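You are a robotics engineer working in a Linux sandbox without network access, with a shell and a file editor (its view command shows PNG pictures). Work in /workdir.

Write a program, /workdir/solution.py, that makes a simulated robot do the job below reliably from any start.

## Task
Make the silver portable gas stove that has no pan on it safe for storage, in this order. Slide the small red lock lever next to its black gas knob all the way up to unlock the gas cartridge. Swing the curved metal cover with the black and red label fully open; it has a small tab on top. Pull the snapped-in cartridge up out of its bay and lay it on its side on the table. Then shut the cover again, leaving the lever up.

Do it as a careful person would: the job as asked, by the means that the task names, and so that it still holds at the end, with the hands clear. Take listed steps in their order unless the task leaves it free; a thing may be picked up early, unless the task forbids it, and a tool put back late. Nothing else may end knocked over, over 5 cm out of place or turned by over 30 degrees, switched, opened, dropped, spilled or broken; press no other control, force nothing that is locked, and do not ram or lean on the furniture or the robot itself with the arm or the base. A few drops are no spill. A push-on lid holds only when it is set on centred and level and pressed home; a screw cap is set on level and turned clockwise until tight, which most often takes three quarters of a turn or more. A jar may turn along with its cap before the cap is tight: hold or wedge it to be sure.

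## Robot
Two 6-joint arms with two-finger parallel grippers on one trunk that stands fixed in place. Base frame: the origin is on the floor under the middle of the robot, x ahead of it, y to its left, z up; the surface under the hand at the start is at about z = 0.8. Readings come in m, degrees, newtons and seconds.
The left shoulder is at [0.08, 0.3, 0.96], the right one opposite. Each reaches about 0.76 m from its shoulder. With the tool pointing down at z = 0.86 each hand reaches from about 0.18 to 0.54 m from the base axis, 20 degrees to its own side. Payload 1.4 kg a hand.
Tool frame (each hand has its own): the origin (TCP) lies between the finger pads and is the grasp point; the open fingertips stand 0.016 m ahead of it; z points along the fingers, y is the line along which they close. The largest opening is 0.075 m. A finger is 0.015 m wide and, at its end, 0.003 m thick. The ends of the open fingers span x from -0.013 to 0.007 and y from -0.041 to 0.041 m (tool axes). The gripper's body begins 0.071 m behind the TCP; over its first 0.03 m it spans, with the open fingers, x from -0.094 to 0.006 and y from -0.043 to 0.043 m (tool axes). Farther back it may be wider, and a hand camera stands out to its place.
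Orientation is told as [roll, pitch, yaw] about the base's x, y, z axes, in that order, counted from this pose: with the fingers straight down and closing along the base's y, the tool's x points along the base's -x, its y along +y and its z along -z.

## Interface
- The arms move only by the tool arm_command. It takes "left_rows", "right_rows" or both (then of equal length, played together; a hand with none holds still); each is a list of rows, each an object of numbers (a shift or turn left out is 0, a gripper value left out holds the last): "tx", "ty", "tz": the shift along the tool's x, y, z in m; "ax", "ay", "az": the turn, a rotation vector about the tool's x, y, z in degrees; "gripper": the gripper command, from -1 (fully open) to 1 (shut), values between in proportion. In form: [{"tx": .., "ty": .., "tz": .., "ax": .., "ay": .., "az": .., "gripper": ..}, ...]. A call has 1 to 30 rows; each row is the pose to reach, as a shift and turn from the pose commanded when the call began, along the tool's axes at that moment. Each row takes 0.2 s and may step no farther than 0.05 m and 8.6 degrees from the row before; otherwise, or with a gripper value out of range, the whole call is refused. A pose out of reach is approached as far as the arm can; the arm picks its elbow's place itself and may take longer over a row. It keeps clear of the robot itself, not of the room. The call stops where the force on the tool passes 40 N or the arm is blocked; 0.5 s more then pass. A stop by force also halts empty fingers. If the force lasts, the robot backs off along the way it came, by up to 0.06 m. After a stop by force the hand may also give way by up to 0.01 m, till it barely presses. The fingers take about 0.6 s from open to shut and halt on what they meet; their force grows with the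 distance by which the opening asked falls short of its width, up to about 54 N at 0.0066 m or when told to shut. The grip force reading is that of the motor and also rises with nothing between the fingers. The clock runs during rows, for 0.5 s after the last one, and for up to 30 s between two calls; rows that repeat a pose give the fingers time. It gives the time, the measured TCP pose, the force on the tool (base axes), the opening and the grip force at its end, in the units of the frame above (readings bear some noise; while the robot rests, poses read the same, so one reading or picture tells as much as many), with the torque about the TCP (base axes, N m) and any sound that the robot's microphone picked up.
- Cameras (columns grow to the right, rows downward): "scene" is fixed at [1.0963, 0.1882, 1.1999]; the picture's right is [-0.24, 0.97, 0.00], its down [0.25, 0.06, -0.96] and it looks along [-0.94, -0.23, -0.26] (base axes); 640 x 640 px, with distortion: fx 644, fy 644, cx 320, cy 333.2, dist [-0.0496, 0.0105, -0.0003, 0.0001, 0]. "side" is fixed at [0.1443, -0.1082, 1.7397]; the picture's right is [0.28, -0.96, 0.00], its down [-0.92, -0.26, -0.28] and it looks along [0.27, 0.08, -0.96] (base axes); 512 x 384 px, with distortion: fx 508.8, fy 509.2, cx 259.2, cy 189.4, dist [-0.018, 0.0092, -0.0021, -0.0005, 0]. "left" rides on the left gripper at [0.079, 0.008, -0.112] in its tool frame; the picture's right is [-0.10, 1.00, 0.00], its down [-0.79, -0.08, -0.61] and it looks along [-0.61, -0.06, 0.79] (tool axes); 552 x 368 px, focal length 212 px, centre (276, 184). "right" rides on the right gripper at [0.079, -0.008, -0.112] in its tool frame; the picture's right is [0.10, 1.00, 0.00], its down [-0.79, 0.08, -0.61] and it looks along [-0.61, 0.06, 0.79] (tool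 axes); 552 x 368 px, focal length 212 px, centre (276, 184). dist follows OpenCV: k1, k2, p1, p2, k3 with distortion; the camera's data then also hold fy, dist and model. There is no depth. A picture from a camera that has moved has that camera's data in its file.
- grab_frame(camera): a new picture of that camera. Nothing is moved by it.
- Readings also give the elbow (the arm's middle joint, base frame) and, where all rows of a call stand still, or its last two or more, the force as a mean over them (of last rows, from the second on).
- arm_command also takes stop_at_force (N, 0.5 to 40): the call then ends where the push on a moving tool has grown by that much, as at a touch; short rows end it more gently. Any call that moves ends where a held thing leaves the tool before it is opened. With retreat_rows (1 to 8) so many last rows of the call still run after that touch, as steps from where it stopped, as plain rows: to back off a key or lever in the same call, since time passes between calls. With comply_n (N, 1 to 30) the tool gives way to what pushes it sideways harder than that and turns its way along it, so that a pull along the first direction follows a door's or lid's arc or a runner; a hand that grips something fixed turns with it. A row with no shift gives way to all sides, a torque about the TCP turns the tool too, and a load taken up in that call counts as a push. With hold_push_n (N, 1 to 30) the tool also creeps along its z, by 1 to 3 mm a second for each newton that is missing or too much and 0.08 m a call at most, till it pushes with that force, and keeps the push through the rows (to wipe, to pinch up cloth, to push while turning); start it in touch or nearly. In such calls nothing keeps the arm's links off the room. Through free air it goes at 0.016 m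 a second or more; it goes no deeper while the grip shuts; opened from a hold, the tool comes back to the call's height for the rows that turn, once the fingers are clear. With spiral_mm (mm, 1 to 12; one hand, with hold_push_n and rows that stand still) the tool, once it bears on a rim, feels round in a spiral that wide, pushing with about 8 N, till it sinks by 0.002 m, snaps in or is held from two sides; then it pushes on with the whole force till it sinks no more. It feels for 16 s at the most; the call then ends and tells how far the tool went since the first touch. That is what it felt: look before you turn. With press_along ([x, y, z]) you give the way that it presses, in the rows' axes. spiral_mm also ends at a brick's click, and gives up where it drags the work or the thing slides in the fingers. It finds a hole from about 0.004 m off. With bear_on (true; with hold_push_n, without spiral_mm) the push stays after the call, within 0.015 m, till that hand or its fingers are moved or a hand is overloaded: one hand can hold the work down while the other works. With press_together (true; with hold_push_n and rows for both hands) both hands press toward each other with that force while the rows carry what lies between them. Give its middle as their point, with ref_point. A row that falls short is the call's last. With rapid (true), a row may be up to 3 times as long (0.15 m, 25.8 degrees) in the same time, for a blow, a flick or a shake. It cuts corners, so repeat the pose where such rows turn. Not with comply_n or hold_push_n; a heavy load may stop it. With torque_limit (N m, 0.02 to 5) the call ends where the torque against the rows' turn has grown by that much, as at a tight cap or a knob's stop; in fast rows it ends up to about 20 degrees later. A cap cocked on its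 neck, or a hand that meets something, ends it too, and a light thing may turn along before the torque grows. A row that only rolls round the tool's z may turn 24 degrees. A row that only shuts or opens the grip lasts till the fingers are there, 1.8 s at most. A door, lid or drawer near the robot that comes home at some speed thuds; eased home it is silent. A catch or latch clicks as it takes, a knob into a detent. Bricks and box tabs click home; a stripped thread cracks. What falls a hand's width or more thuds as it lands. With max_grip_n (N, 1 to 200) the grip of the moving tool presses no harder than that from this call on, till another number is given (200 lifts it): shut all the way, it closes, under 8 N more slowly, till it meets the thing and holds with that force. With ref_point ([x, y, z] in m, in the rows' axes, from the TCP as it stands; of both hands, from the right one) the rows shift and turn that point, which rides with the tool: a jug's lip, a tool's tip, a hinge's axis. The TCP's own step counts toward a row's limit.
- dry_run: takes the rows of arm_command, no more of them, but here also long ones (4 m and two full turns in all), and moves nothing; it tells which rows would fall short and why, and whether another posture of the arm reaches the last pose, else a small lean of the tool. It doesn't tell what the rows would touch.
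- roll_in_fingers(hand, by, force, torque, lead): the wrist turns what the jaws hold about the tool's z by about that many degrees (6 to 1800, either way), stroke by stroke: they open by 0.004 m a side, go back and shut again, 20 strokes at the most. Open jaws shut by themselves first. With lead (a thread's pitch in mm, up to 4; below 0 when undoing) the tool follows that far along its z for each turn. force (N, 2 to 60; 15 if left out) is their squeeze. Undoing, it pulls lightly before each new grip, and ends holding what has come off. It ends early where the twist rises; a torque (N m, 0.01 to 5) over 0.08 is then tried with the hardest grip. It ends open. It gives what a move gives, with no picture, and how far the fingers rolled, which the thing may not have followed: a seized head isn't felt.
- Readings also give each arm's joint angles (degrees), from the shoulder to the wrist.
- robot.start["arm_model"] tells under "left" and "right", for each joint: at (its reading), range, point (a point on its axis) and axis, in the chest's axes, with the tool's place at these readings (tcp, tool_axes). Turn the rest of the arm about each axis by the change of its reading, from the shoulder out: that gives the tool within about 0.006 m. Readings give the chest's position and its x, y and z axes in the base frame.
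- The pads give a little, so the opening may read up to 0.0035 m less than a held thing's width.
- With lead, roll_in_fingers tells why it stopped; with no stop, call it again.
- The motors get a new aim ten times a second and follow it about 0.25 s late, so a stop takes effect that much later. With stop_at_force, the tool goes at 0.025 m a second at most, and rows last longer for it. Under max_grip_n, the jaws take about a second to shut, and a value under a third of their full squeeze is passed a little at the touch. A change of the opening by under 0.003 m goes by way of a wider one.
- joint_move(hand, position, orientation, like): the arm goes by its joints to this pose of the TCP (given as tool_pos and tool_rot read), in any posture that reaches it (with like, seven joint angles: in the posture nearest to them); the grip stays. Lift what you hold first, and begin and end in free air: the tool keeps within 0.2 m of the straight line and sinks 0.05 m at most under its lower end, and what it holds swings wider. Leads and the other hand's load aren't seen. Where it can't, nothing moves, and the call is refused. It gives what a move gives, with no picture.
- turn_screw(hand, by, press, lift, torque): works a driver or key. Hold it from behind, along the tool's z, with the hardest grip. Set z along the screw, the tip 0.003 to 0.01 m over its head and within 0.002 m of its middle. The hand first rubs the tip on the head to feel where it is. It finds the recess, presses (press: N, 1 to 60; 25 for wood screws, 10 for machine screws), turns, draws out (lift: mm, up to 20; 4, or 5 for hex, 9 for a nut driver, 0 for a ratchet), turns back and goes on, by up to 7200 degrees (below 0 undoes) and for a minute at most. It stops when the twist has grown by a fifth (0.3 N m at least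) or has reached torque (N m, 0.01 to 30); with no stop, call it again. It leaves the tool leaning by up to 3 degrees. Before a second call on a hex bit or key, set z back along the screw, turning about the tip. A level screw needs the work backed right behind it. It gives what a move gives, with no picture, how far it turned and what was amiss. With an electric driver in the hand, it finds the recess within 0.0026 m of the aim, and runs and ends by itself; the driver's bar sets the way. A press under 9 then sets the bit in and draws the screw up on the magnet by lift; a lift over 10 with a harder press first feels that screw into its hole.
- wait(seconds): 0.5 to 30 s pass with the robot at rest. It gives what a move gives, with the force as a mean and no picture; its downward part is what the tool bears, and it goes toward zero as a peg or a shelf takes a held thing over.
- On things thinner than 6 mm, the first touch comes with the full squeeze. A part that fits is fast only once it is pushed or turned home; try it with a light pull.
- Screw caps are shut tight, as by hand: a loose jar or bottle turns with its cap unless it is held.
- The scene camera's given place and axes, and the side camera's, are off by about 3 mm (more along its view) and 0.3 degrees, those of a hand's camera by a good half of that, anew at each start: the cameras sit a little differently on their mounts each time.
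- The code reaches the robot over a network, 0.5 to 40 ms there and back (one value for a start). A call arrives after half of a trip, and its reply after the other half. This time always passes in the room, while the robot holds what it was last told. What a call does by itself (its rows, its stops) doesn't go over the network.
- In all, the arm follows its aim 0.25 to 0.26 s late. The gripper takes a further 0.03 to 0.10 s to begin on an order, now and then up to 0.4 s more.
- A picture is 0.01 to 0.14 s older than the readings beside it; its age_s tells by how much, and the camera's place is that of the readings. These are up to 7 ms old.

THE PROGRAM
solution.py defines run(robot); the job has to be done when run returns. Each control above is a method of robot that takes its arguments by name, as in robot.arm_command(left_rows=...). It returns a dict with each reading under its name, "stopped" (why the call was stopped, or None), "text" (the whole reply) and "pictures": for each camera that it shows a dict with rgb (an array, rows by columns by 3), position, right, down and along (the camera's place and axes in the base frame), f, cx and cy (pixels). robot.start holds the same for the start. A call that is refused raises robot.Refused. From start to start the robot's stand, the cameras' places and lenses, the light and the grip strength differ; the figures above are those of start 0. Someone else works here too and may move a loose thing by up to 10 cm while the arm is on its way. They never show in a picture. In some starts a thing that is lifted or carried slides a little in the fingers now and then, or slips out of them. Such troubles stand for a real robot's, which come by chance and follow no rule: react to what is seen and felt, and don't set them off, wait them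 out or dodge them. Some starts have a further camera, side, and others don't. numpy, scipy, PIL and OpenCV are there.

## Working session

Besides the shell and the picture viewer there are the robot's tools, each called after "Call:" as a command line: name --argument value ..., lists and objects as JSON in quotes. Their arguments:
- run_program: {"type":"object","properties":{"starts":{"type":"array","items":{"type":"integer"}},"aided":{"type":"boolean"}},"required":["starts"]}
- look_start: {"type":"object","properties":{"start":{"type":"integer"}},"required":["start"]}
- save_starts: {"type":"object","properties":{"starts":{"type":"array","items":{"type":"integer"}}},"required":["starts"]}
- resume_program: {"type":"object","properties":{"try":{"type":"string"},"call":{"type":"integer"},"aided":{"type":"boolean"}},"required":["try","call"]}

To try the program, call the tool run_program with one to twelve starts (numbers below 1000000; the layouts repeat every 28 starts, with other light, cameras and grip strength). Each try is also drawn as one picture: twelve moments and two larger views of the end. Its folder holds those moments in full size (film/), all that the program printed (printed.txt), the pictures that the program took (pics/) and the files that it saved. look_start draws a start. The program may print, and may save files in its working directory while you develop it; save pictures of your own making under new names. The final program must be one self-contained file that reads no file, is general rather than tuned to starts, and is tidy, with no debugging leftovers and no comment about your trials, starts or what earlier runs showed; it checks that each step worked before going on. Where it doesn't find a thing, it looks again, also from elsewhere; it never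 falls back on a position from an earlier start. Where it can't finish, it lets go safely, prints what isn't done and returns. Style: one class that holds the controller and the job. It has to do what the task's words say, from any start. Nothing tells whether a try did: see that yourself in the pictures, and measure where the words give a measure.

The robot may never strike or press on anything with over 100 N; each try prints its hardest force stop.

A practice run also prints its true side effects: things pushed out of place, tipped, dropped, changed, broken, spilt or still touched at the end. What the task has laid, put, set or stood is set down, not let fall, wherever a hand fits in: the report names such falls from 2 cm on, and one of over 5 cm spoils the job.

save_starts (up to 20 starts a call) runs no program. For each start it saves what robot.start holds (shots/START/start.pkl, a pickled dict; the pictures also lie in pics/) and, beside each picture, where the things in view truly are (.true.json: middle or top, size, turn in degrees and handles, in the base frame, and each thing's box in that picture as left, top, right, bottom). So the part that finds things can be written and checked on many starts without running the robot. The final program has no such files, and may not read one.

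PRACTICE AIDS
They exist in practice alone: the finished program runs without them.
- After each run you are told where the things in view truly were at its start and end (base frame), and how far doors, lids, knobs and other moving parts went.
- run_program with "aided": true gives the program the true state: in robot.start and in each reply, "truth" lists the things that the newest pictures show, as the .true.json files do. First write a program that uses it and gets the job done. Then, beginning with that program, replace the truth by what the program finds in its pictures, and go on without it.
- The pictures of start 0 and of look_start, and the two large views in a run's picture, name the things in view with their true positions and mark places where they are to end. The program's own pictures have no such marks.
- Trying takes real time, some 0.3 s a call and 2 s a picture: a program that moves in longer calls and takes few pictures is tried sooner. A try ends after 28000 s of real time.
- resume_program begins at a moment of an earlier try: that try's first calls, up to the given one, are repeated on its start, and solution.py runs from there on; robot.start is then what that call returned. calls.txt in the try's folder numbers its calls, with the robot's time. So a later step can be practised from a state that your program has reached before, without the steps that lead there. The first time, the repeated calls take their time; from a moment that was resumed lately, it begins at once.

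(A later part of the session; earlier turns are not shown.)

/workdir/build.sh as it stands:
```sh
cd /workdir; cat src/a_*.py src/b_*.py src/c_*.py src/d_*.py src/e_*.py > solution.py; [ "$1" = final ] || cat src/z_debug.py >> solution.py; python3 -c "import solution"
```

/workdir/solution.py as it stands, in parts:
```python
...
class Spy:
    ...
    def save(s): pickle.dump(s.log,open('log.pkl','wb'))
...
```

Call:
run_program --starts '[700017,17,45,26]' --aided true

```text
start 700017: the program ran to its end; ended at 111 s after 90 calls; force stops 0; side effects: none; picture: runs/041_start700017/film.png
truly, at the start (base frame, m): spare gas stove lock lever middle [0.376, -0.017, 0.832], slid to 0.026 (shut 0.0, open 0.026); spare gas stove cartridge lid middle [0.506, -0.06, 0.873], turned to -0.0 degrees (shut 0.0, open 105.0); spare gas stove middle [0.5, 0.052, 0.849], turned -90.0 degrees; spare gas stove gas knob middle [0.377, -0.054, 0.847], turned to -0.0 degrees (shut 0.0, open -150.0); gas cartridge middle [0.51, -0.049, 0.852], turned -90.0 degrees; steel bowl middle [0.64, -0.595, 0.83], turned 90.0 degrees; tea towel middle [0.75, 0.518, 0.803], its own corners [[0.934, 0.435, 0.801], [0.932, 0.439, 0.803], [0.926, 0.437, 0.804], [0.921, 0.436, 0.806]], 27% lying open
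truly, at the end (base frame, m): spare gas stove lock lever middle [0.377, -0.017, 0.858], slid to 0.0001 (shut 0.0, open 0.026); spare gas stove cartridge lid middle [0.507, -0.06, 0.873], turned to -0.0 degrees (shut 0.0, open 105.0); spare gas stove middle [0.501, 0.052, 0.849], turned -90.0 degrees; spare gas stove gas knob middle [0.377, -0.054, 0.847], turned to -0.0 degrees (shut 0.0, open -150.0); gas cartridge middle [0.483, -0.27, 0.833], turned -89.0 degrees; tea towel middle [0.75, 0.518, 0.803], its own corners [[0.934, 0.435, 0.801], [0.932, 0.439, 0.803], [0.926, 0.437, 0.804], [0.921, 0.436, 0.806]], 27% lying open
truly, parts that move: spare gas stove lock lever slides from 0 (shut) to 26 (open) mm: 26 at the start, -0 to 26 on the way, 0.1 at the end; spare gas stove cartridge lid turns from 0 (shut) to 105 (open) degrees: -0 at the start, -0 to 105 on the way, -0 at the end; spare gas stove gas knob turns from 0 (shut) to -150 (open) degrees: -0 at the start, -0 to -0 on the way, -0 at the end
Done: lever up, cartridge on the table, cover shut.

start 17: the program ran to its end; ended at 158 s after 127 calls; force stops 0; side effects: none; picture: runs/041_start17/film.png
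truly, at the start (base frame, m): spare gas stove lock lever middle [0.376, -0.017, 0.832], slid to 0.026 (shut 0.0, open 0.026); spare gas stove cartridge lid middle [0.506, -0.06, 0.873], turned to -0.0 degrees (shut 0.0, open 105.0); spare gas stove middle [0.5, 0.052, 0.849], turned -90.0 degrees; spare gas stove gas knob middle [0.377, -0.054, 0.847], turned to -0.0 degrees (shut 0.0, open -150.0); gas cartridge middle [0.51, -0.049, 0.852], turned -90.0 degrees; steel bowl middle [0.64, -0.595, 0.83], turned 90.0 degrees; tea towel middle [0.75, 0.518, 0.803], its own corners [[0.934, 0.435, 0.801], [0.932, 0.439, 0.803], [0.926, 0.437, 0.804], [0.921, 0.436, 0.806]], 27% lying open
truly, at the end (base frame, m): spare gas stove lock lever middle [0.376, -0.017, 0.858], slid to 0.0001 (shut 0.0, open 0.026); spare gas stove cartridge lid middle [0.506, -0.061, 0.873], turned to -0.0 degrees (shut 0.0, open 105.0); spare gas stove middle [0.5, 0.052, 0.849], turned -90.0 degrees; spare gas stove gas knob middle [0.377, -0.054, 0.847], turned to -0.0 degrees (shut 0.0, open -150.0); gas cartridge middle [0.491, -0.278, 0.832], turned -90.0 degrees; tea towel middle [0.75, 0.518, 0.803], its own corners [[0.934, 0.435, 0.801], [0.932, 0.439, 0.803], [0.926, 0.437, 0.804], [0.921, 0.436, 0.806]], 27% lying open
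truly, parts that move: spare gas stove lock lever slides from 0 (shut) to 26 (open) mm: 26 at the start, -0 to 26 on the way, 0.1 at the end; spare gas stove cartridge lid turns from 0 (shut) to 105 (open) degrees: -0 at the start, -0 to 105 on the way, -0 at the end; spare gas stove gas knob turns from 0 (shut) to -150 (open) degrees: -0 at the start, -0 to -0 on the way, -0 at the end
Looking again: stopped in row 6 (right hand): the held thing left the tool; the commanded pose is now the measured one
Looking again: stopped in row 2 (right hand): the held thing left the tool; the commanded pose is now the measured one
Done: lever up, cartridge on the table, cover shut.

start 45: the program ran to its end; ended at 113 s after 92 calls; force stops 0; side effects: none; picture: runs/041_start45/film.png
truly, at the start (base frame, m): spare gas stove lock lever middle [0.376, -0.017, 0.832], slid to 0.026 (shut 0.0, open 0.026); spare gas stove cartridge lid middle [0.506, -0.06, 0.873], turned to -0.0 degrees (shut 0.0, open 105.0); spare gas stove middle [0.5, 0.052, 0.849], turned -90.0 degrees; spare gas stove gas knob middle [0.377, -0.054, 0.847], turned to -0.0 degrees (shut 0.0, open -150.0); gas cartridge middle [0.51, -0.049, 0.852], turned -90.0 degrees; steel bowl middle [0.64, -0.595, 0.83], turned 90.0 degrees; tea towel middle [0.75, 0.518, 0.803], its own corners [[0.934, 0.435, 0.801], [0.932, 0.439, 0.803], [0.926, 0.437, 0.804], [0.921, 0.436, 0.806]], 27% lying open
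truly, at the end (base frame, m): spare gas stove lock lever middle [0.376, -0.016, 0.858], slid to 0.0002 (shut 0.0, open 0.026); spare gas stove cartridge lid middle [0.506, -0.06, 0.873], turned to -0.0 degrees (shut 0.0, open 105.0); spare gas stove middle [0.5, 0.052, 0.849], turned -90.0 degrees; spare gas stove gas knob middle [0.377, -0.053, 0.847], turned to -0.0 degrees (shut 0.0, open -150.0); gas cartridge middle [0.484, -0.272, 0.832], turned -89.0 degrees; tea towel middle [0.75, 0.518, 0.803], its own corners [[0.934, 0.435, 0.801], [0.932, 0.439, 0.803], [0.926, 0.437, 0.804], [0.921, 0.436, 0.806]], 27% lying open
truly, parts that move: spare gas stove lock lever slides from 0 (shut) to 26 (open) mm: 26 at the start, -0 to 26 on the way, 0.2 at the end; spare gas stove cartridge lid turns from 0 (shut) to 105 (open) degrees: -0 at the start, -0 to 105 on the way, -0 at the end; spare gas stove gas knob turns from 0 (shut) to -150 (open) degrees: -0 at the start, -0 to -0 on the way, -0 at the end
Done: lever up, cartridge on the table, cover shut.

start 26: the program ran to its end; ended at 116 s after 92 calls; force stops 0; side effects: none; picture: runs/041_start26/film.png
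truly, at the start (base frame, m): spare gas stove lock lever middle [0.426, -0.017, 0.832], slid to 0.026 (shut 0.0, open 0.026); spare gas stove cartridge lid middle [0.556, -0.06, 0.873], turned to -0.0 degrees (shut 0.0, open 105.0); spare gas stove middle [0.55, 0.052, 0.849], turned -90.0 degrees; spare gas stove gas knob middle [0.427, -0.054, 0.847], turned to -0.0 degrees (shut 0.0, open -150.0); gas cartridge middle [0.56, -0.049, 0.852], turned -90.0 degrees; steel bowl middle [0.69, -0.595, 0.83], turned 90.0 degrees
truly, at the end (base frame, m): spare gas stove lock lever middle [0.426, -0.017, 0.858], slid to 0.0 (shut 0.0, open 0.026); spare gas stove cartridge lid middle [0.555, -0.061, 0.873], turned to -0.0 degrees (shut 0.0, open 105.0); spare gas stove middle [0.55, 0.052, 0.849], turned -90.0 degrees; spare gas stove gas knob middle [0.426, -0.054, 0.847], turned to -0.0 degrees (shut 0.0, open -150.0); gas cartridge middle [0.53, -0.27, 0.833], turned -90.0 degrees
truly, parts that move: spare gas stove lock lever slides from 0 (shut) to 26 (open) mm: 26 at the start, -0 to 26 on the way, 0 at the end; spare gas stove cartridge lid turns from 0 (shut) to 105 (open) degrees: -0 at the start, -0 to 105 on the way, -0 at the end; spare gas stove gas knob turns from 0 (shut) to -150 (open) degrees: -0 at the start, -0 to -0 on the way, -0 at the end
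Done: lever up, cartridge on the table, cover shut.
```

```bash
cd /workdir; for s in 700017 17 45 26; do echo $s; sed "s/ q \[[^]]*\]//" runs/041_start$s/trace.txt | awk '/== shut_cover/{f=1} f' | grep '^#' | tail -6 | cut -c1-150; done; sh build.sh final; cp solution.py dev/final_042.py; wc -l solution.py; awk 'length>120' solution.py | wc -l; grep -n "open(\|pickle\|truth" solution.py; ls runs | sed 's/.*start//' | sort -n | uniq | tr '\n' ' '
```

```text
700017
#85 t=105.2 n=6 [   2.4 -154.6  140.9] F [2.2, 0.0, 3.8] w 0.0
#86 t=106.5 n=4 [   3.  -118.4  138.6] F [-3.0, -1.6, 0.9] w 0.0
#87 t=107.9 n=4 [   1.4 -104.2  114.2] F [-2.0, -2.8, 1.0] w 0.0 heard: thud
#88 t=109.4 n=5 [-31.6 -80.6 144.4] F [-0.7, 0.4, -2.5] w 0.0
#89 t=111.1 n=6 [-147.9 -136.2  211.1] F [1.7, -0.7, -1.5] w 0.0744
#90 pic 12 right lev=0.0001 lid=-0.0 knob=-0.0 st=[0.501, 0.052, 0.849] can=[0.483, -0.27, 0.833]
17
#122 t=152.5 n=6 [   2.4 -155.5  139.3] F [-8.7, -4.5, -0.1] w 0.0
#123 t=153.8 n=4 [   4.5 -120.2  136.7] F [-1.3, -0.2, 0.6] w 0.0
#124 t=155.2 n=4 [  -0.7 -100.2  114.5] F [-9.1, -4.8, -1.9] w 0.0 heard: thud
#125 t=156.5 n=4 [-30.5 -80.2 148.2] F [-0.4, 0.0, -1.1] w 0.0
#126 t=158.2 n=6 [-148.1 -136.6  211.8] F [5.3, 3.2, 2.4] w 0.0746
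#127 pic 18 right lev=0.0001 lid=-0.0 knob=-0.0 st=[0.5, 0.052, 0.849] can=[0.491, -0.278, 0.832]
45
#87 t=107.3 n=6 [   0.9 -155.   140.4] F [-5.6, -2.2, 1.3] w 0.0
#88 t=108.7 n=4 [   4.5 -117.9  136.1] F [-7.6, -3.4, -2.3] w 0.0
#89 t=110.0 n=4 [  1.3 -99.6 115.5] F [-8.3, -5.0, -2.8] w 0.0 heard: thud
#90 t=111.4 n=4 [-29.6 -79.  146. ] F [0.7, -1.7, -2.6] w 0.0
#91 t=113.1 n=6 [-147.3 -135.3  211.7] F [-0.8, -0.2, -1.4] w 0.0749
#92 pic 12 right lev=0.0002 lid=-0.0 knob=-0.0 st=[0.5, 0.052, 0.849] can=[0.484, -0.272, 0.832]
26
#87 t=110.1 n=4 [  1.2 -96.7 120.8] F [-6.4, -3.5, -2.5] w 0.0001
#88 t=111.4 n=3 [  0.6 -81.9 109.8] F [5.0, 2.2, 1.2] w 0.0001
#89 t=112.5 n=3 [ -2.4 -73.6  92.9] F [-10.1, -6.3, -2.7] w 0.0001 heard: thud
#90 t=114.0 n=5 [-30.8 -78.2 148.6] F [10.6, 5.7, 2.2] w 0.0001
#91 t=115.8 n=6 [-148.8 -136.   212.5] F [-3.0, -3.4, -3.3] w 0.0748
#92 pic 14 right lev=0.0 lid=-0.0 knob=-0.0 st=[0.55, 0.052, 0.849] can=[0.53, -0.27, 0.833]
789 solution.py
0
5:stray from the truth with its posture, so the stove's outline is fitted anew in the hand camera
0 1 2 3 4 5 6 7 8 9 10 11 12 13 14 15 16 17 18 19 20 21 22 23 24 25 26 27 28 29 30 31 32 33 34 35 36 37 38 39 40 41 42 43 44 45 57 61 65 280 281 282 283 284 285 286 287 288 289 290 291 560 561 565 569 572 573 576 1400 1401 1402 1403 7023 28004 28005 28010 28011 56015 112001 420027 700012 700017 700020 700025 840012 
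```

Call:
run_program --starts '[5600,5601,5602,5603,84017,84020,84009,84013,308019,308024,308004,308027]'

```text
start 5600: the program ran to its end; ended at 108 s after 86 calls; force stops 0; side effects: none; picture: runs/042_start5600/film.png
truly, at the start (base frame, m): spare gas stove lock lever middle [0.376, -0.067, 0.832], slid to 0.026 (shut 0.0, open 0.026); spare gas stove cartridge lid middle [0.506, -0.11, 0.873], turned to -0.0 degrees (shut 0.0, open 105.0); spare gas stove middle [0.5, 0.002, 0.849], turned -90.0 degrees; spare gas stove gas knob middle [0.377, -0.104, 0.847], turned to -0.0 degrees (shut 0.0, open -150.0); gas cartridge middle [0.51, -0.099, 0.852], turned -90.0 degrees; tea towel middle [0.75, 0.468, 0.803], its own corners [[0.934, 0.385, 0.801], [0.932, 0.389, 0.803], [0.926, 0.387, 0.804], [0.921, 0.386, 0.806]], 27% lying open; steel bowl middle [0.64, -0.645, 0.83], turned 90.0 degrees
truly, at the end (base frame, m): spare gas stove lock lever middle [0.377, -0.067, 0.858], slid to 0.0002 (shut 0.0, open 0.026); spare gas stove cartridge lid middle [0.507, -0.111, 0.873], turned to -0.0 degrees (shut 0.0, open 105.0); spare gas stove middle [0.501, 0.002, 0.849], turned -90.0 degrees; spare gas stove gas knob middle [0.377, -0.104, 0.847], turned to -0.0 degrees (shut 0.0, open -150.0); gas cartridge middle [0.486, -0.324, 0.833], turned -89.0 degrees; tea towel middle [0.75, 0.468, 0.803], its own corners [[0.934, 0.385, 0.801], [0.932, 0.389, 0.803], [0.926, 0.387, 0.804], [0.921, 0.386, 0.806]], 27% lying open
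truly, parts that move: spare gas stove lock lever slides from 0 (shut) to 26 (open) mm: 26 at the start, -0 to 26 on the way, 0.2 at the end; spare gas stove cartridge lid turns from 0 (shut) to 105 (open) degrees: -0 at the start, -0 to 105 on the way, -0 at the end; spare gas stove gas knob turns from 0 (shut) to -150 (open) degrees: -0 at the start, -0 to -0 on the way, -0 at the end
Done: lever up, cartridge on the table, cover shut.

start 5601: the program ran to its end; ended at 132 s after 108 calls; force stops 0; side effects: none; picture: runs/042_start5601/film.png
truly, at the start (base frame, m): spare gas stove lock lever middle [0.476, -0.017, 0.832], slid to 0.026 (shut 0.0, open 0.026); spare gas stove cartridge lid middle [0.606, -0.06, 0.873], turned to -0.0 degrees (shut 0.0, open 105.0); spare gas stove middle [0.6, 0.052, 0.849], turned -90.0 degrees; spare gas stove gas knob middle [0.477, -0.054, 0.847], turned to -0.0 degrees (shut 0.0, open -150.0); gas cartridge middle [0.61, -0.049, 0.852], turned -90.0 degrees
truly, at the end (base frame, m): spare gas stove lock lever middle [0.471, -0.014, 0.858], slid to 0.0 (shut 0.0, open 0.026); spare gas stove cartridge lid middle [0.6, -0.061, 0.873], turned to -0.0 degrees (shut 0.0, open 105.0); spare gas stove middle [0.597, 0.052, 0.849], turned -91.0 degrees; spare gas stove gas knob middle [0.471, -0.051, 0.847], turned to -0.0 degrees (shut 0.0, open -150.0); gas cartridge middle [0.607, -0.278, 0.832], turned -90.0 degrees
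truly, parts that move: spare gas stove lock lever slides from 0 (shut) to 26 (open) mm: 26 at the start, -0 to 26 on the way, 0 at the end; spare gas stove cartridge lid turns from 0 (shut) to 105 (open) degrees: -0 at the start, -0 to 105 on the way, -0 at the end; spare gas stove gas knob turns from 0 (shut) to -150 (open) degrees: -0 at the start, -0 to -0 on the way, -0 at the end
Looking again: stopped in row 4 (right hand): the held thing left the tool; the commanded pose is now the measured one
Done: lever up, cartridge on the table, cover shut.

start 5602: the program ran to its end; ended at 161 s after 135 calls; force stops 0; side effects: none; picture: runs/042_start5602/film.png
truly, at the start (base frame, m): spare gas stove lock lever middle [0.376, -0.017, 0.832], slid to 0.026 (shut 0.0, open 0.026); spare gas stove cartridge lid middle [0.506, -0.06, 0.873], turned to -0.0 degrees (shut 0.0, open 105.0); spare gas stove middle [0.5, 0.052, 0.849], turned -90.0 degrees; spare gas stove gas knob middle [0.377, -0.054, 0.847], turned to -0.0 degrees (shut 0.0, open -150.0); gas cartridge middle [0.51, -0.049, 0.852], turned -90.0 degrees; steel bowl middle [0.64, -0.595, 0.83], turned 90.0 degrees; tea towel middle [0.75, 0.518, 0.803], its own corners [[0.934, 0.435, 0.801], [0.932, 0.439, 0.803], [0.926, 0.437, 0.804], [0.921, 0.436, 0.806]], 27% lying open
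truly, at the end (base frame, m): spare gas stove lock lever middle [0.376, -0.017, 0.858], slid to 0.0 (shut 0.0, open 0.026); spare gas stove cartridge lid middle [0.506, -0.061, 0.873], turned to -0.0 degrees (shut 0.0, open 105.0); spare gas stove middle [0.5, 0.052, 0.849], turned -90.0 degrees; spare gas stove gas knob middle [0.377, -0.054, 0.847], turned to -0.0 degrees (shut 0.0, open -150.0); gas cartridge middle [0.485, -0.274, 0.832], turned -90.0 degrees; tea towel middle [0.75, 0.518, 0.803], its own corners [[0.934, 0.435, 0.801], [0.932, 0.439, 0.803], [0.926, 0.437, 0.804], [0.921, 0.436, 0.806]], 27% lying open
truly, parts that move: spare gas stove lock lever slides from 0 (shut) to 26 (open) mm: 26 at the start, -0 to 26 on the way, 0 at the end; spare gas stove cartridge lid turns from 0 (shut) to 105 (open) degrees: -0 at the start, -0 to 105 on the way, -0 at the end; spare gas stove gas knob turns from 0 (shut) to -150 (open) degrees: -0 at the start, -0 to -0 on the way, -0 at the end
Looking again: stopped in row 4 (right hand): the held thing left the tool; the commanded pose is now the measured one
Looking again: stopped in row 1 (right hand): the held thing left the tool; the commanded pose is now the measured one
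Done: lever up, cartridge on the table, cover shut.

start 5603: the program ran to its end; ended at 110 s after 91 calls; force stops 0; side effects: none; picture: runs/042_start5603/film.png
truly, at the start (base frame, m): spare gas stove lock lever middle [0.426, -0.017, 0.832], slid to 0.026 (shut 0.0, open 0.026); spare gas stove cartridge lid middle [0.556, -0.06, 0.873], turned to -0.0 degrees (shut 0.0, open 105.0); spare gas stove middle [0.55, 0.052, 0.849], turned -90.0 degrees; spare gas stove gas knob middle [0.427, -0.054, 0.847], turned to -0.0 degrees (shut 0.0, open -150.0); gas cartridge middle [0.56, -0.049, 0.852], turned -90.0 degrees; steel bowl middle [0.69, -0.595, 0.83], turned 90.0 degrees
truly, at the end (base frame, m): spare gas stove lock lever middle [0.424, -0.015, 0.858], slid to 0.0001 (shut 0.0, open 0.026); spare gas stove cartridge lid middle [0.554, -0.06, 0.873], turned to -0.0 degrees (shut 0.0, open 105.0); spare gas stove middle [0.549, 0.053, 0.849], turned -91.0 degrees; spare gas stove gas knob middle [0.425, -0.052, 0.847], turned to -0.0 degrees (shut 0.0, open -150.0); gas cartridge middle [0.549, -0.276, 0.833], turned -90.0 degrees
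truly, parts that move: spare gas stove lock lever slides from 0 (shut) to 26 (open) mm: 26 at the start, -0 to 26 on the way, 0.1 at the end; spare gas stove cartridge lid turns from 0 (shut) to 105 (open) degrees: -0 at the start, -0 to 105 on the way, -0 at the end; spare gas stove gas knob turns from 0 (shut) to -150 (open) degrees: -0 at the start, -0 to -0 on the way, -0 at the end
Done: lever up, cartridge on the table, cover shut.

start 84017: the program ran to its end; ended at 112 s after 93 calls; force stops 0; side effects: none; picture: runs/042_start84017/film.png
truly, at the start (base frame, m): spare gas stove lock lever middle [0.376, -0.017, 0.832], slid to 0.026 (shut 0.0, open 0.026); spare gas stove cartridge lid middle [0.506, -0.06, 0.873], turned to -0.0 degrees (shut 0.0, open 105.0); spare gas stove middle [0.5, 0.052, 0.849], turned -90.0 degrees; spare gas stove gas knob middle [0.377, -0.054, 0.847], turned to -0.0 degrees (shut 0.0, open -150.0); gas cartridge middle [0.51, -0.049, 0.852], turned -90.0 degrees; steel bowl middle [0.64, -0.595, 0.83], turned 90.0 degrees; tea towel middle [0.75, 0.518, 0.803], its own corners [[0.934, 0.435, 0.801], [0.932, 0.439, 0.803], [0.926, 0.437, 0.804], [0.921, 0.436, 0.806]], 27% lying open
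truly, at the end (base frame, m): spare gas stove lock lever middle [0.376, -0.017, 0.858], slid to 0.0 (shut 0.0, open 0.026); spare gas stove cartridge lid middle [0.506, -0.061, 0.873], turned to -0.0 degrees (shut 0.0, open 105.0); spare gas stove middle [0.5, 0.052, 0.849], turned -90.0 degrees; spare gas stove gas knob middle [0.377, -0.054, 0.847], turned to -0.0 degrees (shut 0.0, open -150.0); gas cartridge middle [0.483, -0.273, 0.832], turned -89.0 degrees; tea towel middle [0.75, 0.518, 0.803], its own corners [[0.934, 0.435, 0.801], [0.932, 0.439, 0.803], [0.926, 0.437, 0.804], [0.921, 0.436, 0.806]], 27% lying open
truly, parts that move: spare gas stove lock lever slides from 0 (shut) to 26 (open) mm: 26 at the start, -0 to 26 on the way, 0 at the end; spare gas stove cartridge lid turns from 0 (shut) to 105 (open) degrees: -0 at the start, -0 to 105 on the way, -0 at the end; spare gas stove gas knob turns from 0 (shut) to -150 (open) degrees: -0 at the start, -0 to -0 on the way, -0 at the end
Done: lever up, cartridge on the table, cover shut.

start 84020: the program ran to its end; ended at 110 s after 91 calls; force stops 0; side effects: none; picture: runs/042_start84020/film.png
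truly, at the start (base frame, m): spare gas stove lock lever middle [0.426, -0.017, 0.832], slid to 0.026 (shut 0.0, open 0.026); spare gas stove cartridge lid middle [0.556, -0.06, 0.873], turned to -0.0 degrees (shut 0.0, open 105.0); spare gas stove middle [0.55, 0.052, 0.849], turned -90.0 degrees; spare gas stove gas knob middle [0.427, -0.054, 0.847], turned to -0.0 degrees (shut 0.0, open -150.0); gas cartridge middle [0.56, -0.049, 0.852], turned -90.0 degrees; steel bowl middle [0.69, -0.595, 0.83], turned 90.0 degrees
truly, at the end (base frame, m): spare gas stove lock lever middle [0.423, -0.015, 0.858], slid to 0.0 (shut 0.0, open 0.026); spare gas stove cartridge lid middle [0.552, -0.061, 0.873], turned to -0.0 degrees (shut 0.0, open 105.0); spare gas stove middle [0.548, 0.052, 0.849], turned -91.0 degrees; spare gas stove gas knob middle [0.423, -0.052, 0.847], turned to -0.0 degrees (shut 0.0, open -150.0); gas cartridge middle [0.543, -0.265, 0.833], turned -89.0 degrees
truly, parts that move: spare gas stove lock lever slides from 0 (shut) to 26 (open) mm: 26 at the start, -0 to 26 on the way, 0 at the end; spare gas stove cartridge lid turns from 0 (shut) to 105 (open) degrees: -0 at the start, -0 to 105 on the way, -0 at the end; spare gas stove gas knob turns from 0 (shut) to -150 (open) degrees: -0 at the start, -0 to -0 on the way, -0 at the end
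Done: lever up, cartridge on the table, cover shut.

start 84009: the program ran to its end; ended at 108 s after 89 calls; force stops 0; side effects: none; picture: runs/042_start84009/film.png
truly, at the start (base frame, m): spare gas stove lock lever middle [0.476, -0.017, 0.832], slid to 0.026 (shut 0.0, open 0.026); spare gas stove cartridge lid middle [0.606, -0.06, 0.873], turned to -0.0 degrees (shut 0.0, open 105.0); spare gas stove middle [0.6, 0.052, 0.849], turned -90.0 degrees; spare gas stove gas knob middle [0.477, -0.054, 0.847], turned to -0.0 degrees (shut 0.0, open -150.0); gas cartridge middle [0.61, -0.049, 0.852], turned -90.0 degrees
truly, at the end (base frame, m): spare gas stove lock lever middle [0.473, -0.014, 0.858], slid to 0.0003 (shut 0.0, open 0.026); spare gas stove cartridge lid middle [0.603, -0.059, 0.873], turned to -0.0 degrees (shut 0.0, open 105.0); spare gas stove middle [0.598, 0.053, 0.849], turned -91.0 degrees; spare gas stove gas knob middle [0.474, -0.051, 0.847], turned to 0.0 degrees (shut 0.0, open -150.0); gas cartridge middle [0.608, -0.275, 0.833], turned -90.0 degrees
truly, parts that move: spare gas stove lock lever slides from 0 (shut) to 26 (open) mm: 26 at the start, -0 to 26 on the way, 0.3 at the end; spare gas stove cartridge lid turns from 0 (shut) to 105 (open) degrees: -0 at the start, -0 to 105 on the way, -0 at the end; spare gas stove gas knob turns from 0 (shut) to -150 (open) degrees: -0 at the start, -0 to -0 on the way, 0 at the end
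Done: lever up, cartridge on the table, cover shut.

start 84013: the program ran to its end; ended at 129 s after 104 calls; force stops 0; side effects: none; picture: runs/042_start84013/film.png
truly, at the start (base frame, m): spare gas stove lock lever middle [0.376, -0.017, 0.832], slid to 0.026 (shut 0.0, open 0.026); spare gas stove cartridge lid middle [0.506, -0.06, 0.873], turned to -0.0 degrees (shut 0.0, open 105.0); spare gas stove middle [0.5, 0.052, 0.849], turned -90.0 degrees; spare gas stove gas knob middle [0.377, -0.054, 0.847], turned to -0.0 degrees (shut 0.0, open -150.0); gas cartridge middle [0.51, -0.049, 0.852], turned -90.0 degrees; steel bowl middle [0.64, -0.595, 0.83], turned 90.0 degrees; tea towel middle [0.75, 0.518, 0.803], its own corners [[0.934, 0.435, 0.801], [0.932, 0.439, 0.803], [0.926, 0.437, 0.804], [0.921, 0.436, 0.806]], 27% lying open
truly, at the end (base frame, m): spare gas stove lock lever middle [0.376, -0.017, 0.858], slid to 0.0002 (shut 0.0, open 0.026); spare gas stove cartridge lid middle [0.506, -0.06, 0.873], turned to -0.0 degrees (shut 0.0, open 105.0); spare gas stove middle [0.5, 0.052, 0.849], turned -90.0 degrees; spare gas stove gas knob middle [0.377, -0.054, 0.847], turned to -0.0 degrees (shut 0.0, open -150.0); gas cartridge middle [0.494, -0.278, 0.833], turned -90.0 degrees; tea towel middle [0.75, 0.518, 0.803], its own corners [[0.934, 0.435, 0.801], [0.932, 0.439, 0.803], [0.926, 0.437, 0.804], [0.921, 0.436, 0.806]], 27% lying open
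truly, parts that move: spare gas stove lock lever slides from 0 (shut) to 26 (open) mm: 26 at the start, -0 to 26 on the way, 0.2 at the end; spare gas stove cartridge lid turns from 0 (shut) to 105 (open) degrees: -0 at the start, -0 to 105 on the way, -0 at the end; spare gas stove gas knob turns from 0 (shut) to -150 (open) degrees: -0 at the start, -0 to -0 on the way, -0 at the end
Looking again: stopped in row 2 (right hand): the held thing left the tool; the commanded pose is now the measured one
Done: lever up, cartridge on the table, cover shut.

start 308019: the program ran to its end; ended at 106 s after 87 calls; force stops 0; side effects: none; picture: runs/042_start308019/film.png
truly, at the start (base frame, m): spare gas stove lock lever middle [0.376, -0.017, 0.832], slid to 0.026 (shut 0.0, open 0.026); spare gas stove cartridge lid middle [0.506, -0.06, 0.873], turned to -0.0 degrees (shut 0.0, open 105.0); spare gas stove middle [0.5, 0.052, 0.849], turned -90.0 degrees; spare gas stove gas knob middle [0.377, -0.054, 0.847], turned to -0.0 degrees (shut 0.0, open -150.0); gas cartridge middle [0.51, -0.049, 0.852], turned -90.0 degrees; steel bowl middle [0.64, -0.595, 0.83], turned 90.0 degrees; tea towel middle [0.75, 0.518, 0.803], its own corners [[0.934, 0.435, 0.801], [0.932, 0.439, 0.803], [0.926, 0.437, 0.804], [0.921, 0.436, 0.806]], 27% lying open
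truly, at the end (base frame, m): spare gas stove lock lever middle [0.373, -0.017, 0.858], slid to 0.0 (shut 0.0, open 0.026); spare gas stove cartridge lid middle [0.503, -0.062, 0.873], turned to -0.0 degrees (shut 0.0, open 105.0); spare gas stove middle [0.498, 0.05, 0.849], turned -91.0 degrees; spare gas stove gas knob middle [0.373, -0.054, 0.847], turned to -0.0 degrees (shut 0.0, open -150.0); gas cartridge middle [0.476, -0.271, 0.833], turned -90.0 degrees; tea towel middle [0.75, 0.518, 0.803], its own corners [[0.934, 0.435, 0.801], [0.932, 0.439, 0.803], [0.926, 0.437, 0.804], [0.921, 0.436, 0.806]], 27% lying open
truly, parts that move: spare gas stove lock lever slides from 0 (shut) to 26 (open) mm: 26 at the start, -0 to 26 on the way, 0 at the end; spare gas stove cartridge lid turns from 0 (shut) to 105 (open) degrees: -0 at the start, -0 to 105 on the way, -0 at the end; spare gas stove gas knob turns from 0 (shut) to -150 (open) degrees: -0 at the start, -0 to -0 on the way, -0 at the end
Done: lever up, cartridge on the table, cover shut.

start 308024: the program ran to its end; ended at 110 s after 89 calls; force stops 0; side effects: none; picture: runs/042_start308024/film.png
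truly, at the start (base frame, m): spare gas stove lock lever middle [0.426, -0.017, 0.832], slid to 0.026 (shut 0.0, open 0.026); spare gas stove cartridge lid middle [0.556, -0.06, 0.873], turned to -0.0 degrees (shut 0.0, open 105.0); spare gas stove middle [0.55, 0.052, 0.849], turned -90.0 degrees; spare gas stove gas knob middle [0.427, -0.054, 0.847], turned to -0.0 degrees (shut 0.0, open -150.0); gas cartridge middle [0.56, -0.049, 0.852], turned -90.0 degrees; steel bowl middle [0.69, -0.595, 0.83], turned 90.0 degrees
truly, at the end (base frame, m): spare gas stove lock lever middle [0.424, -0.016, 0.858], slid to 0.0001 (shut 0.0, open 0.026); spare gas stove cartridge lid middle [0.554, -0.061, 0.873], turned to -0.0 degrees (shut 0.0, open 105.0); spare gas stove middle [0.549, 0.052, 0.849], turned -91.0 degrees; spare gas stove gas knob middle [0.424, -0.053, 0.847], turned to -0.0 degrees (shut 0.0, open -150.0); gas cartridge middle [0.559, -0.273, 0.833], turned -90.0 degrees
truly, parts that move: spare gas stove lock lever slides from 0 (shut) to 26 (open) mm: 26 at the start, -0 to 26 on the way, 0.1 at the end; spare gas stove cartridge lid turns from 0 (shut) to 105 (open) degrees: -0 at the start, -0 to 105 on the way, -0 at the end; spare gas stove gas knob turns from 0 (shut) to -150 (open) degrees: -0 at the start, -0 to -0 on the way, -0 at the end
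Done: lever up, cartridge on the table, cover shut.

start 308004: the program ran to its end; ended at 108 s after 87 calls; force stops 0; side effects: none; picture: runs/042_start308004/film.png
truly, at the start (base frame, m): spare gas stove lock lever middle [0.376, -0.067, 0.832], slid to 0.026 (shut 0.0, open 0.026); spare gas stove cartridge lid middle [0.506, -0.11, 0.873], turned to -0.0 degrees (shut 0.0, open 105.0); spare gas stove middle [0.5, 0.002, 0.849], turned -90.0 degrees; spare gas stove gas knob middle [0.377, -0.104, 0.847], turned to -0.0 degrees (shut 0.0, open -150.0); gas cartridge middle [0.51, -0.099, 0.852], turned -90.0 degrees; tea towel middle [0.75, 0.468, 0.803], its own corners [[0.934, 0.385, 0.801], [0.932, 0.389, 0.803], [0.926, 0.387, 0.804], [0.921, 0.386, 0.806]], 27% lying open; steel bowl middle [0.64, -0.645, 0.83], turned 90.0 degrees
truly, at the end (base frame, m): spare gas stove lock lever middle [0.375, -0.067, 0.858], slid to 0.0 (shut 0.0, open 0.026); spare gas stove cartridge lid middle [0.504, -0.112, 0.873], turned to -0.0 degrees (shut 0.0, open 105.0); spare gas stove middle [0.499, 0.001, 0.849], turned -90.0 degrees; spare gas stove gas knob middle [0.375, -0.104, 0.847], turned to -0.0 degrees (shut 0.0, open -150.0); gas cartridge middle [0.487, -0.315, 0.833], turned -90.0 degrees; tea towel middle [0.75, 0.468, 0.803], its own corners [[0.934, 0.385, 0.801], [0.932, 0.389, 0.803], [0.926, 0.387, 0.804], [0.921, 0.386, 0.806]], 27% lying open
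truly, parts that move: spare gas stove lock lever slides from 0 (shut) to 26 (open) mm: 26 at the start, -0 to 26 on the way, 0 at the end; spare gas stove cartridge lid turns from 0 (shut) to 105 (open) degrees: -0 at the start, -0 to 105 on the way, -0 at the end; spare gas stove gas knob turns from 0 (shut) to -150 (open) degrees: -0 at the start, -0 to -0 on the way, -0 at the end
Done: lever up, cartridge on the table, cover shut.

start 308027: the program ran to its end; ended at 110 s after 89 calls; force stops 0; side effects: none; picture: runs/042_start308027/film.png
truly, at the start (base frame, m): spare gas stove lock lever middle [0.426, -0.017, 0.832], slid to 0.026 (shut 0.0, open 0.026); spare gas stove cartridge lid middle [0.556, -0.06, 0.873], turned to -0.0 degrees (shut 0.0, open 105.0); spare gas stove middle [0.55, 0.052, 0.849], turned -90.0 degrees; spare gas stove gas knob middle [0.427, -0.054, 0.847], turned to -0.0 degrees (shut 0.0, open -150.0); gas cartridge middle [0.56, -0.049, 0.852], turned -90.0 degrees; steel bowl middle [0.69, -0.595, 0.83], turned 90.0 degrees
truly, at the end (base frame, m): spare gas stove lock lever middle [0.425, -0.016, 0.858], slid to 0.0002 (shut 0.0, open 0.026); spare gas stove cartridge lid middle [0.555, -0.06, 0.873], turned to -0.0 degrees (shut 0.0, open 105.0); spare gas stove middle [0.55, 0.053, 0.849], turned -90.0 degrees; spare gas stove gas knob middle [0.426, -0.053, 0.847], turned to -0.0 degrees (shut 0.0, open -150.0); gas cartridge middle [0.543, -0.273, 0.833], turned -90.0 degrees
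truly, parts that move: spare gas stove lock lever slides from 0 (shut) to 26 (open) mm: 26 at the start, -0 to 26 on the way, 0.2 at the end; spare gas stove cartridge lid turns from 0 (shut) to 105 (open) degrees: -0 at the start, -0 to 105 on the way, -0 at the end; spare gas stove gas knob turns from 0 (shut) to -150 (open) degrees: -0 at the start, -0 to -0 on the way, -0 at the end
Done: lever up, cartridge on the table, cover shut.
```

View /workdir/runs/042_start5602/film.png

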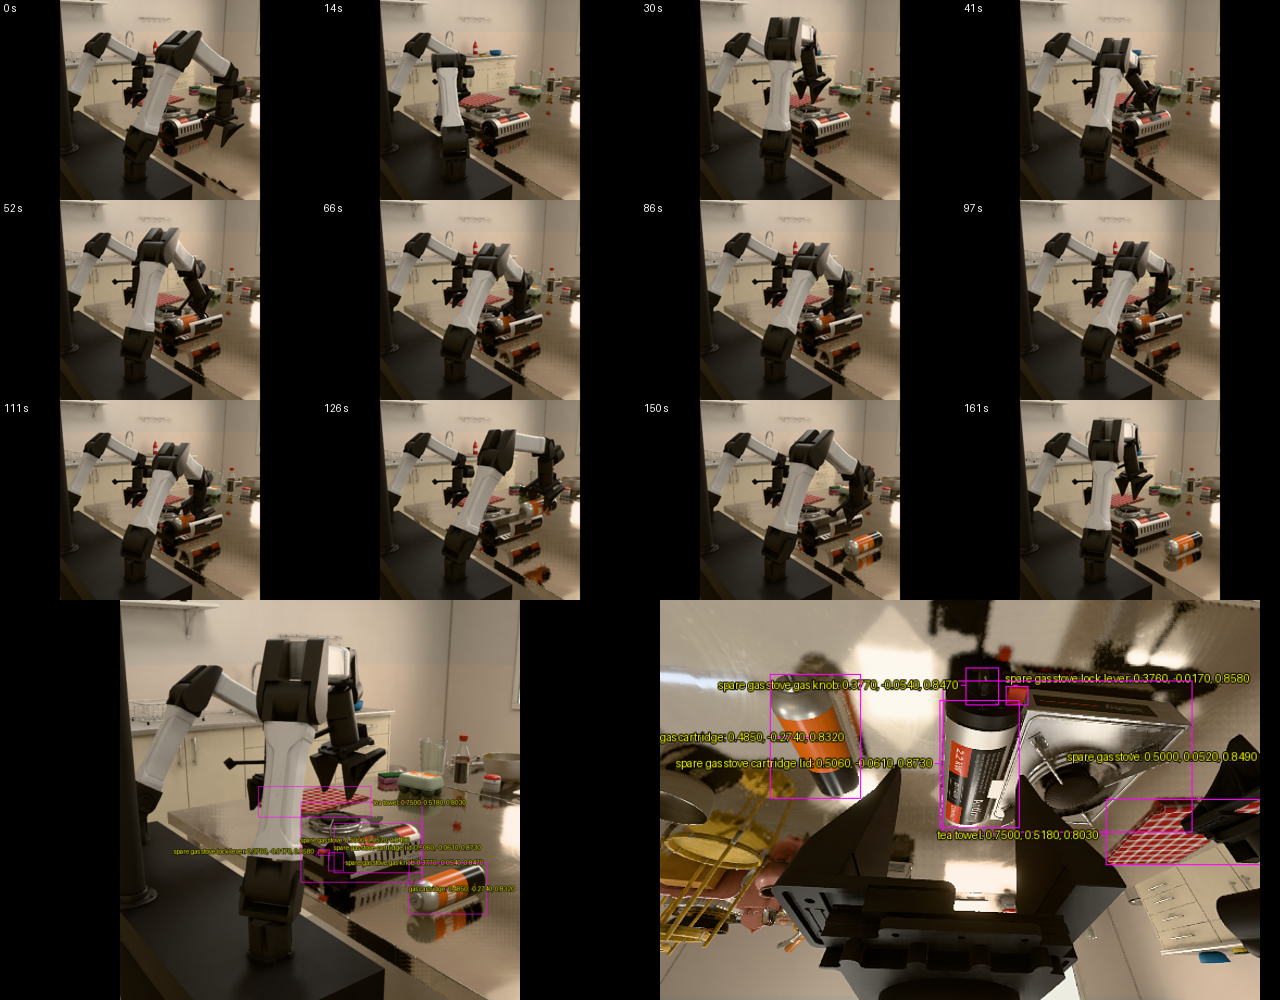

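```bash
cd /workdir; python3 - <<'E'
from PIL import Image, ImageDraw
import glob
ds=sorted(glob.glob('runs/042_start*'))
W=Image.new('RGB',(4*400,3*400))
for i,d in enumerate(ds):
    im=Image.open(sorted(glob.glob(d+'/film/*.png'))[-1]).convert('RGB').resize((400,400))
    ImageDraw.Draw(im).text((5,5),d.split('start')[1],fill=(255,0,0))
    W.paste(im,(i%4*400,i//4*400))
W.save('dev/ends_042.png')
E
cmp solution.py dev/final_042.py && cmp solution.py runs/042_start5600/solution.py && echo "solution.py is the tested build"
```

```text
solution.py is the tested build
```

View /workdir/dev/ends_042.png

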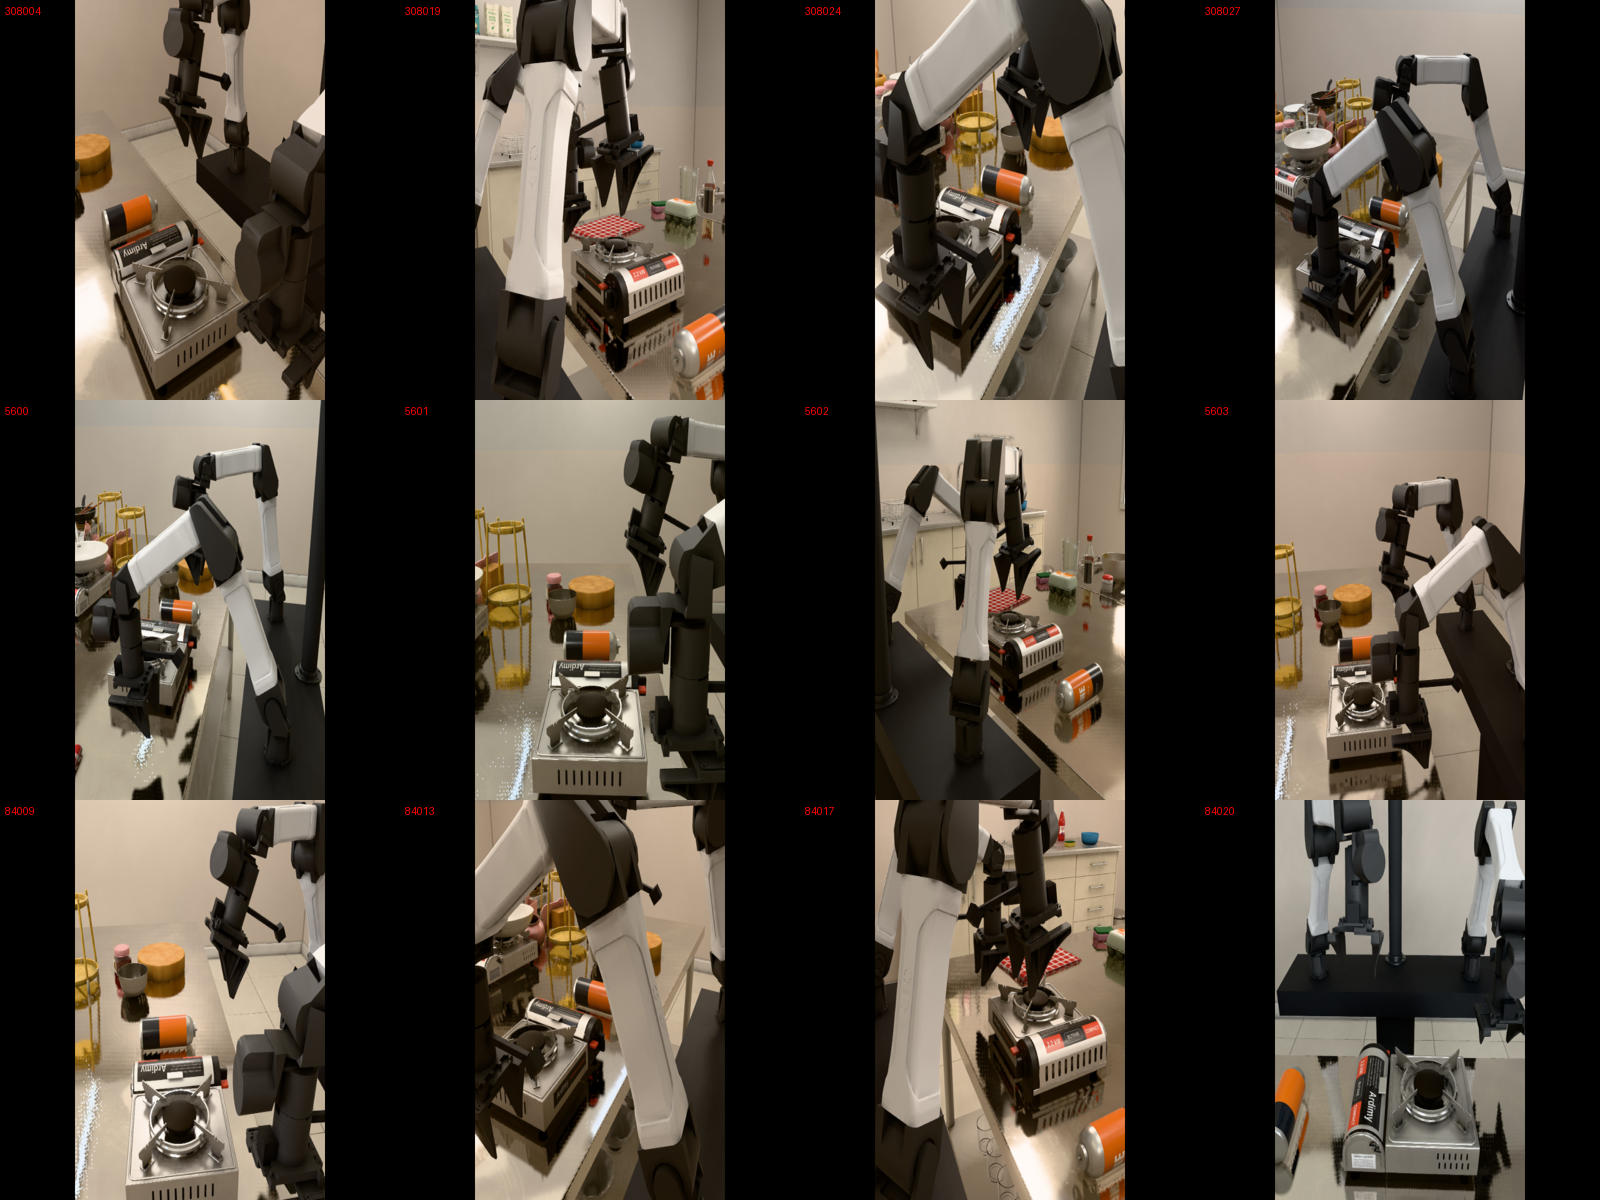

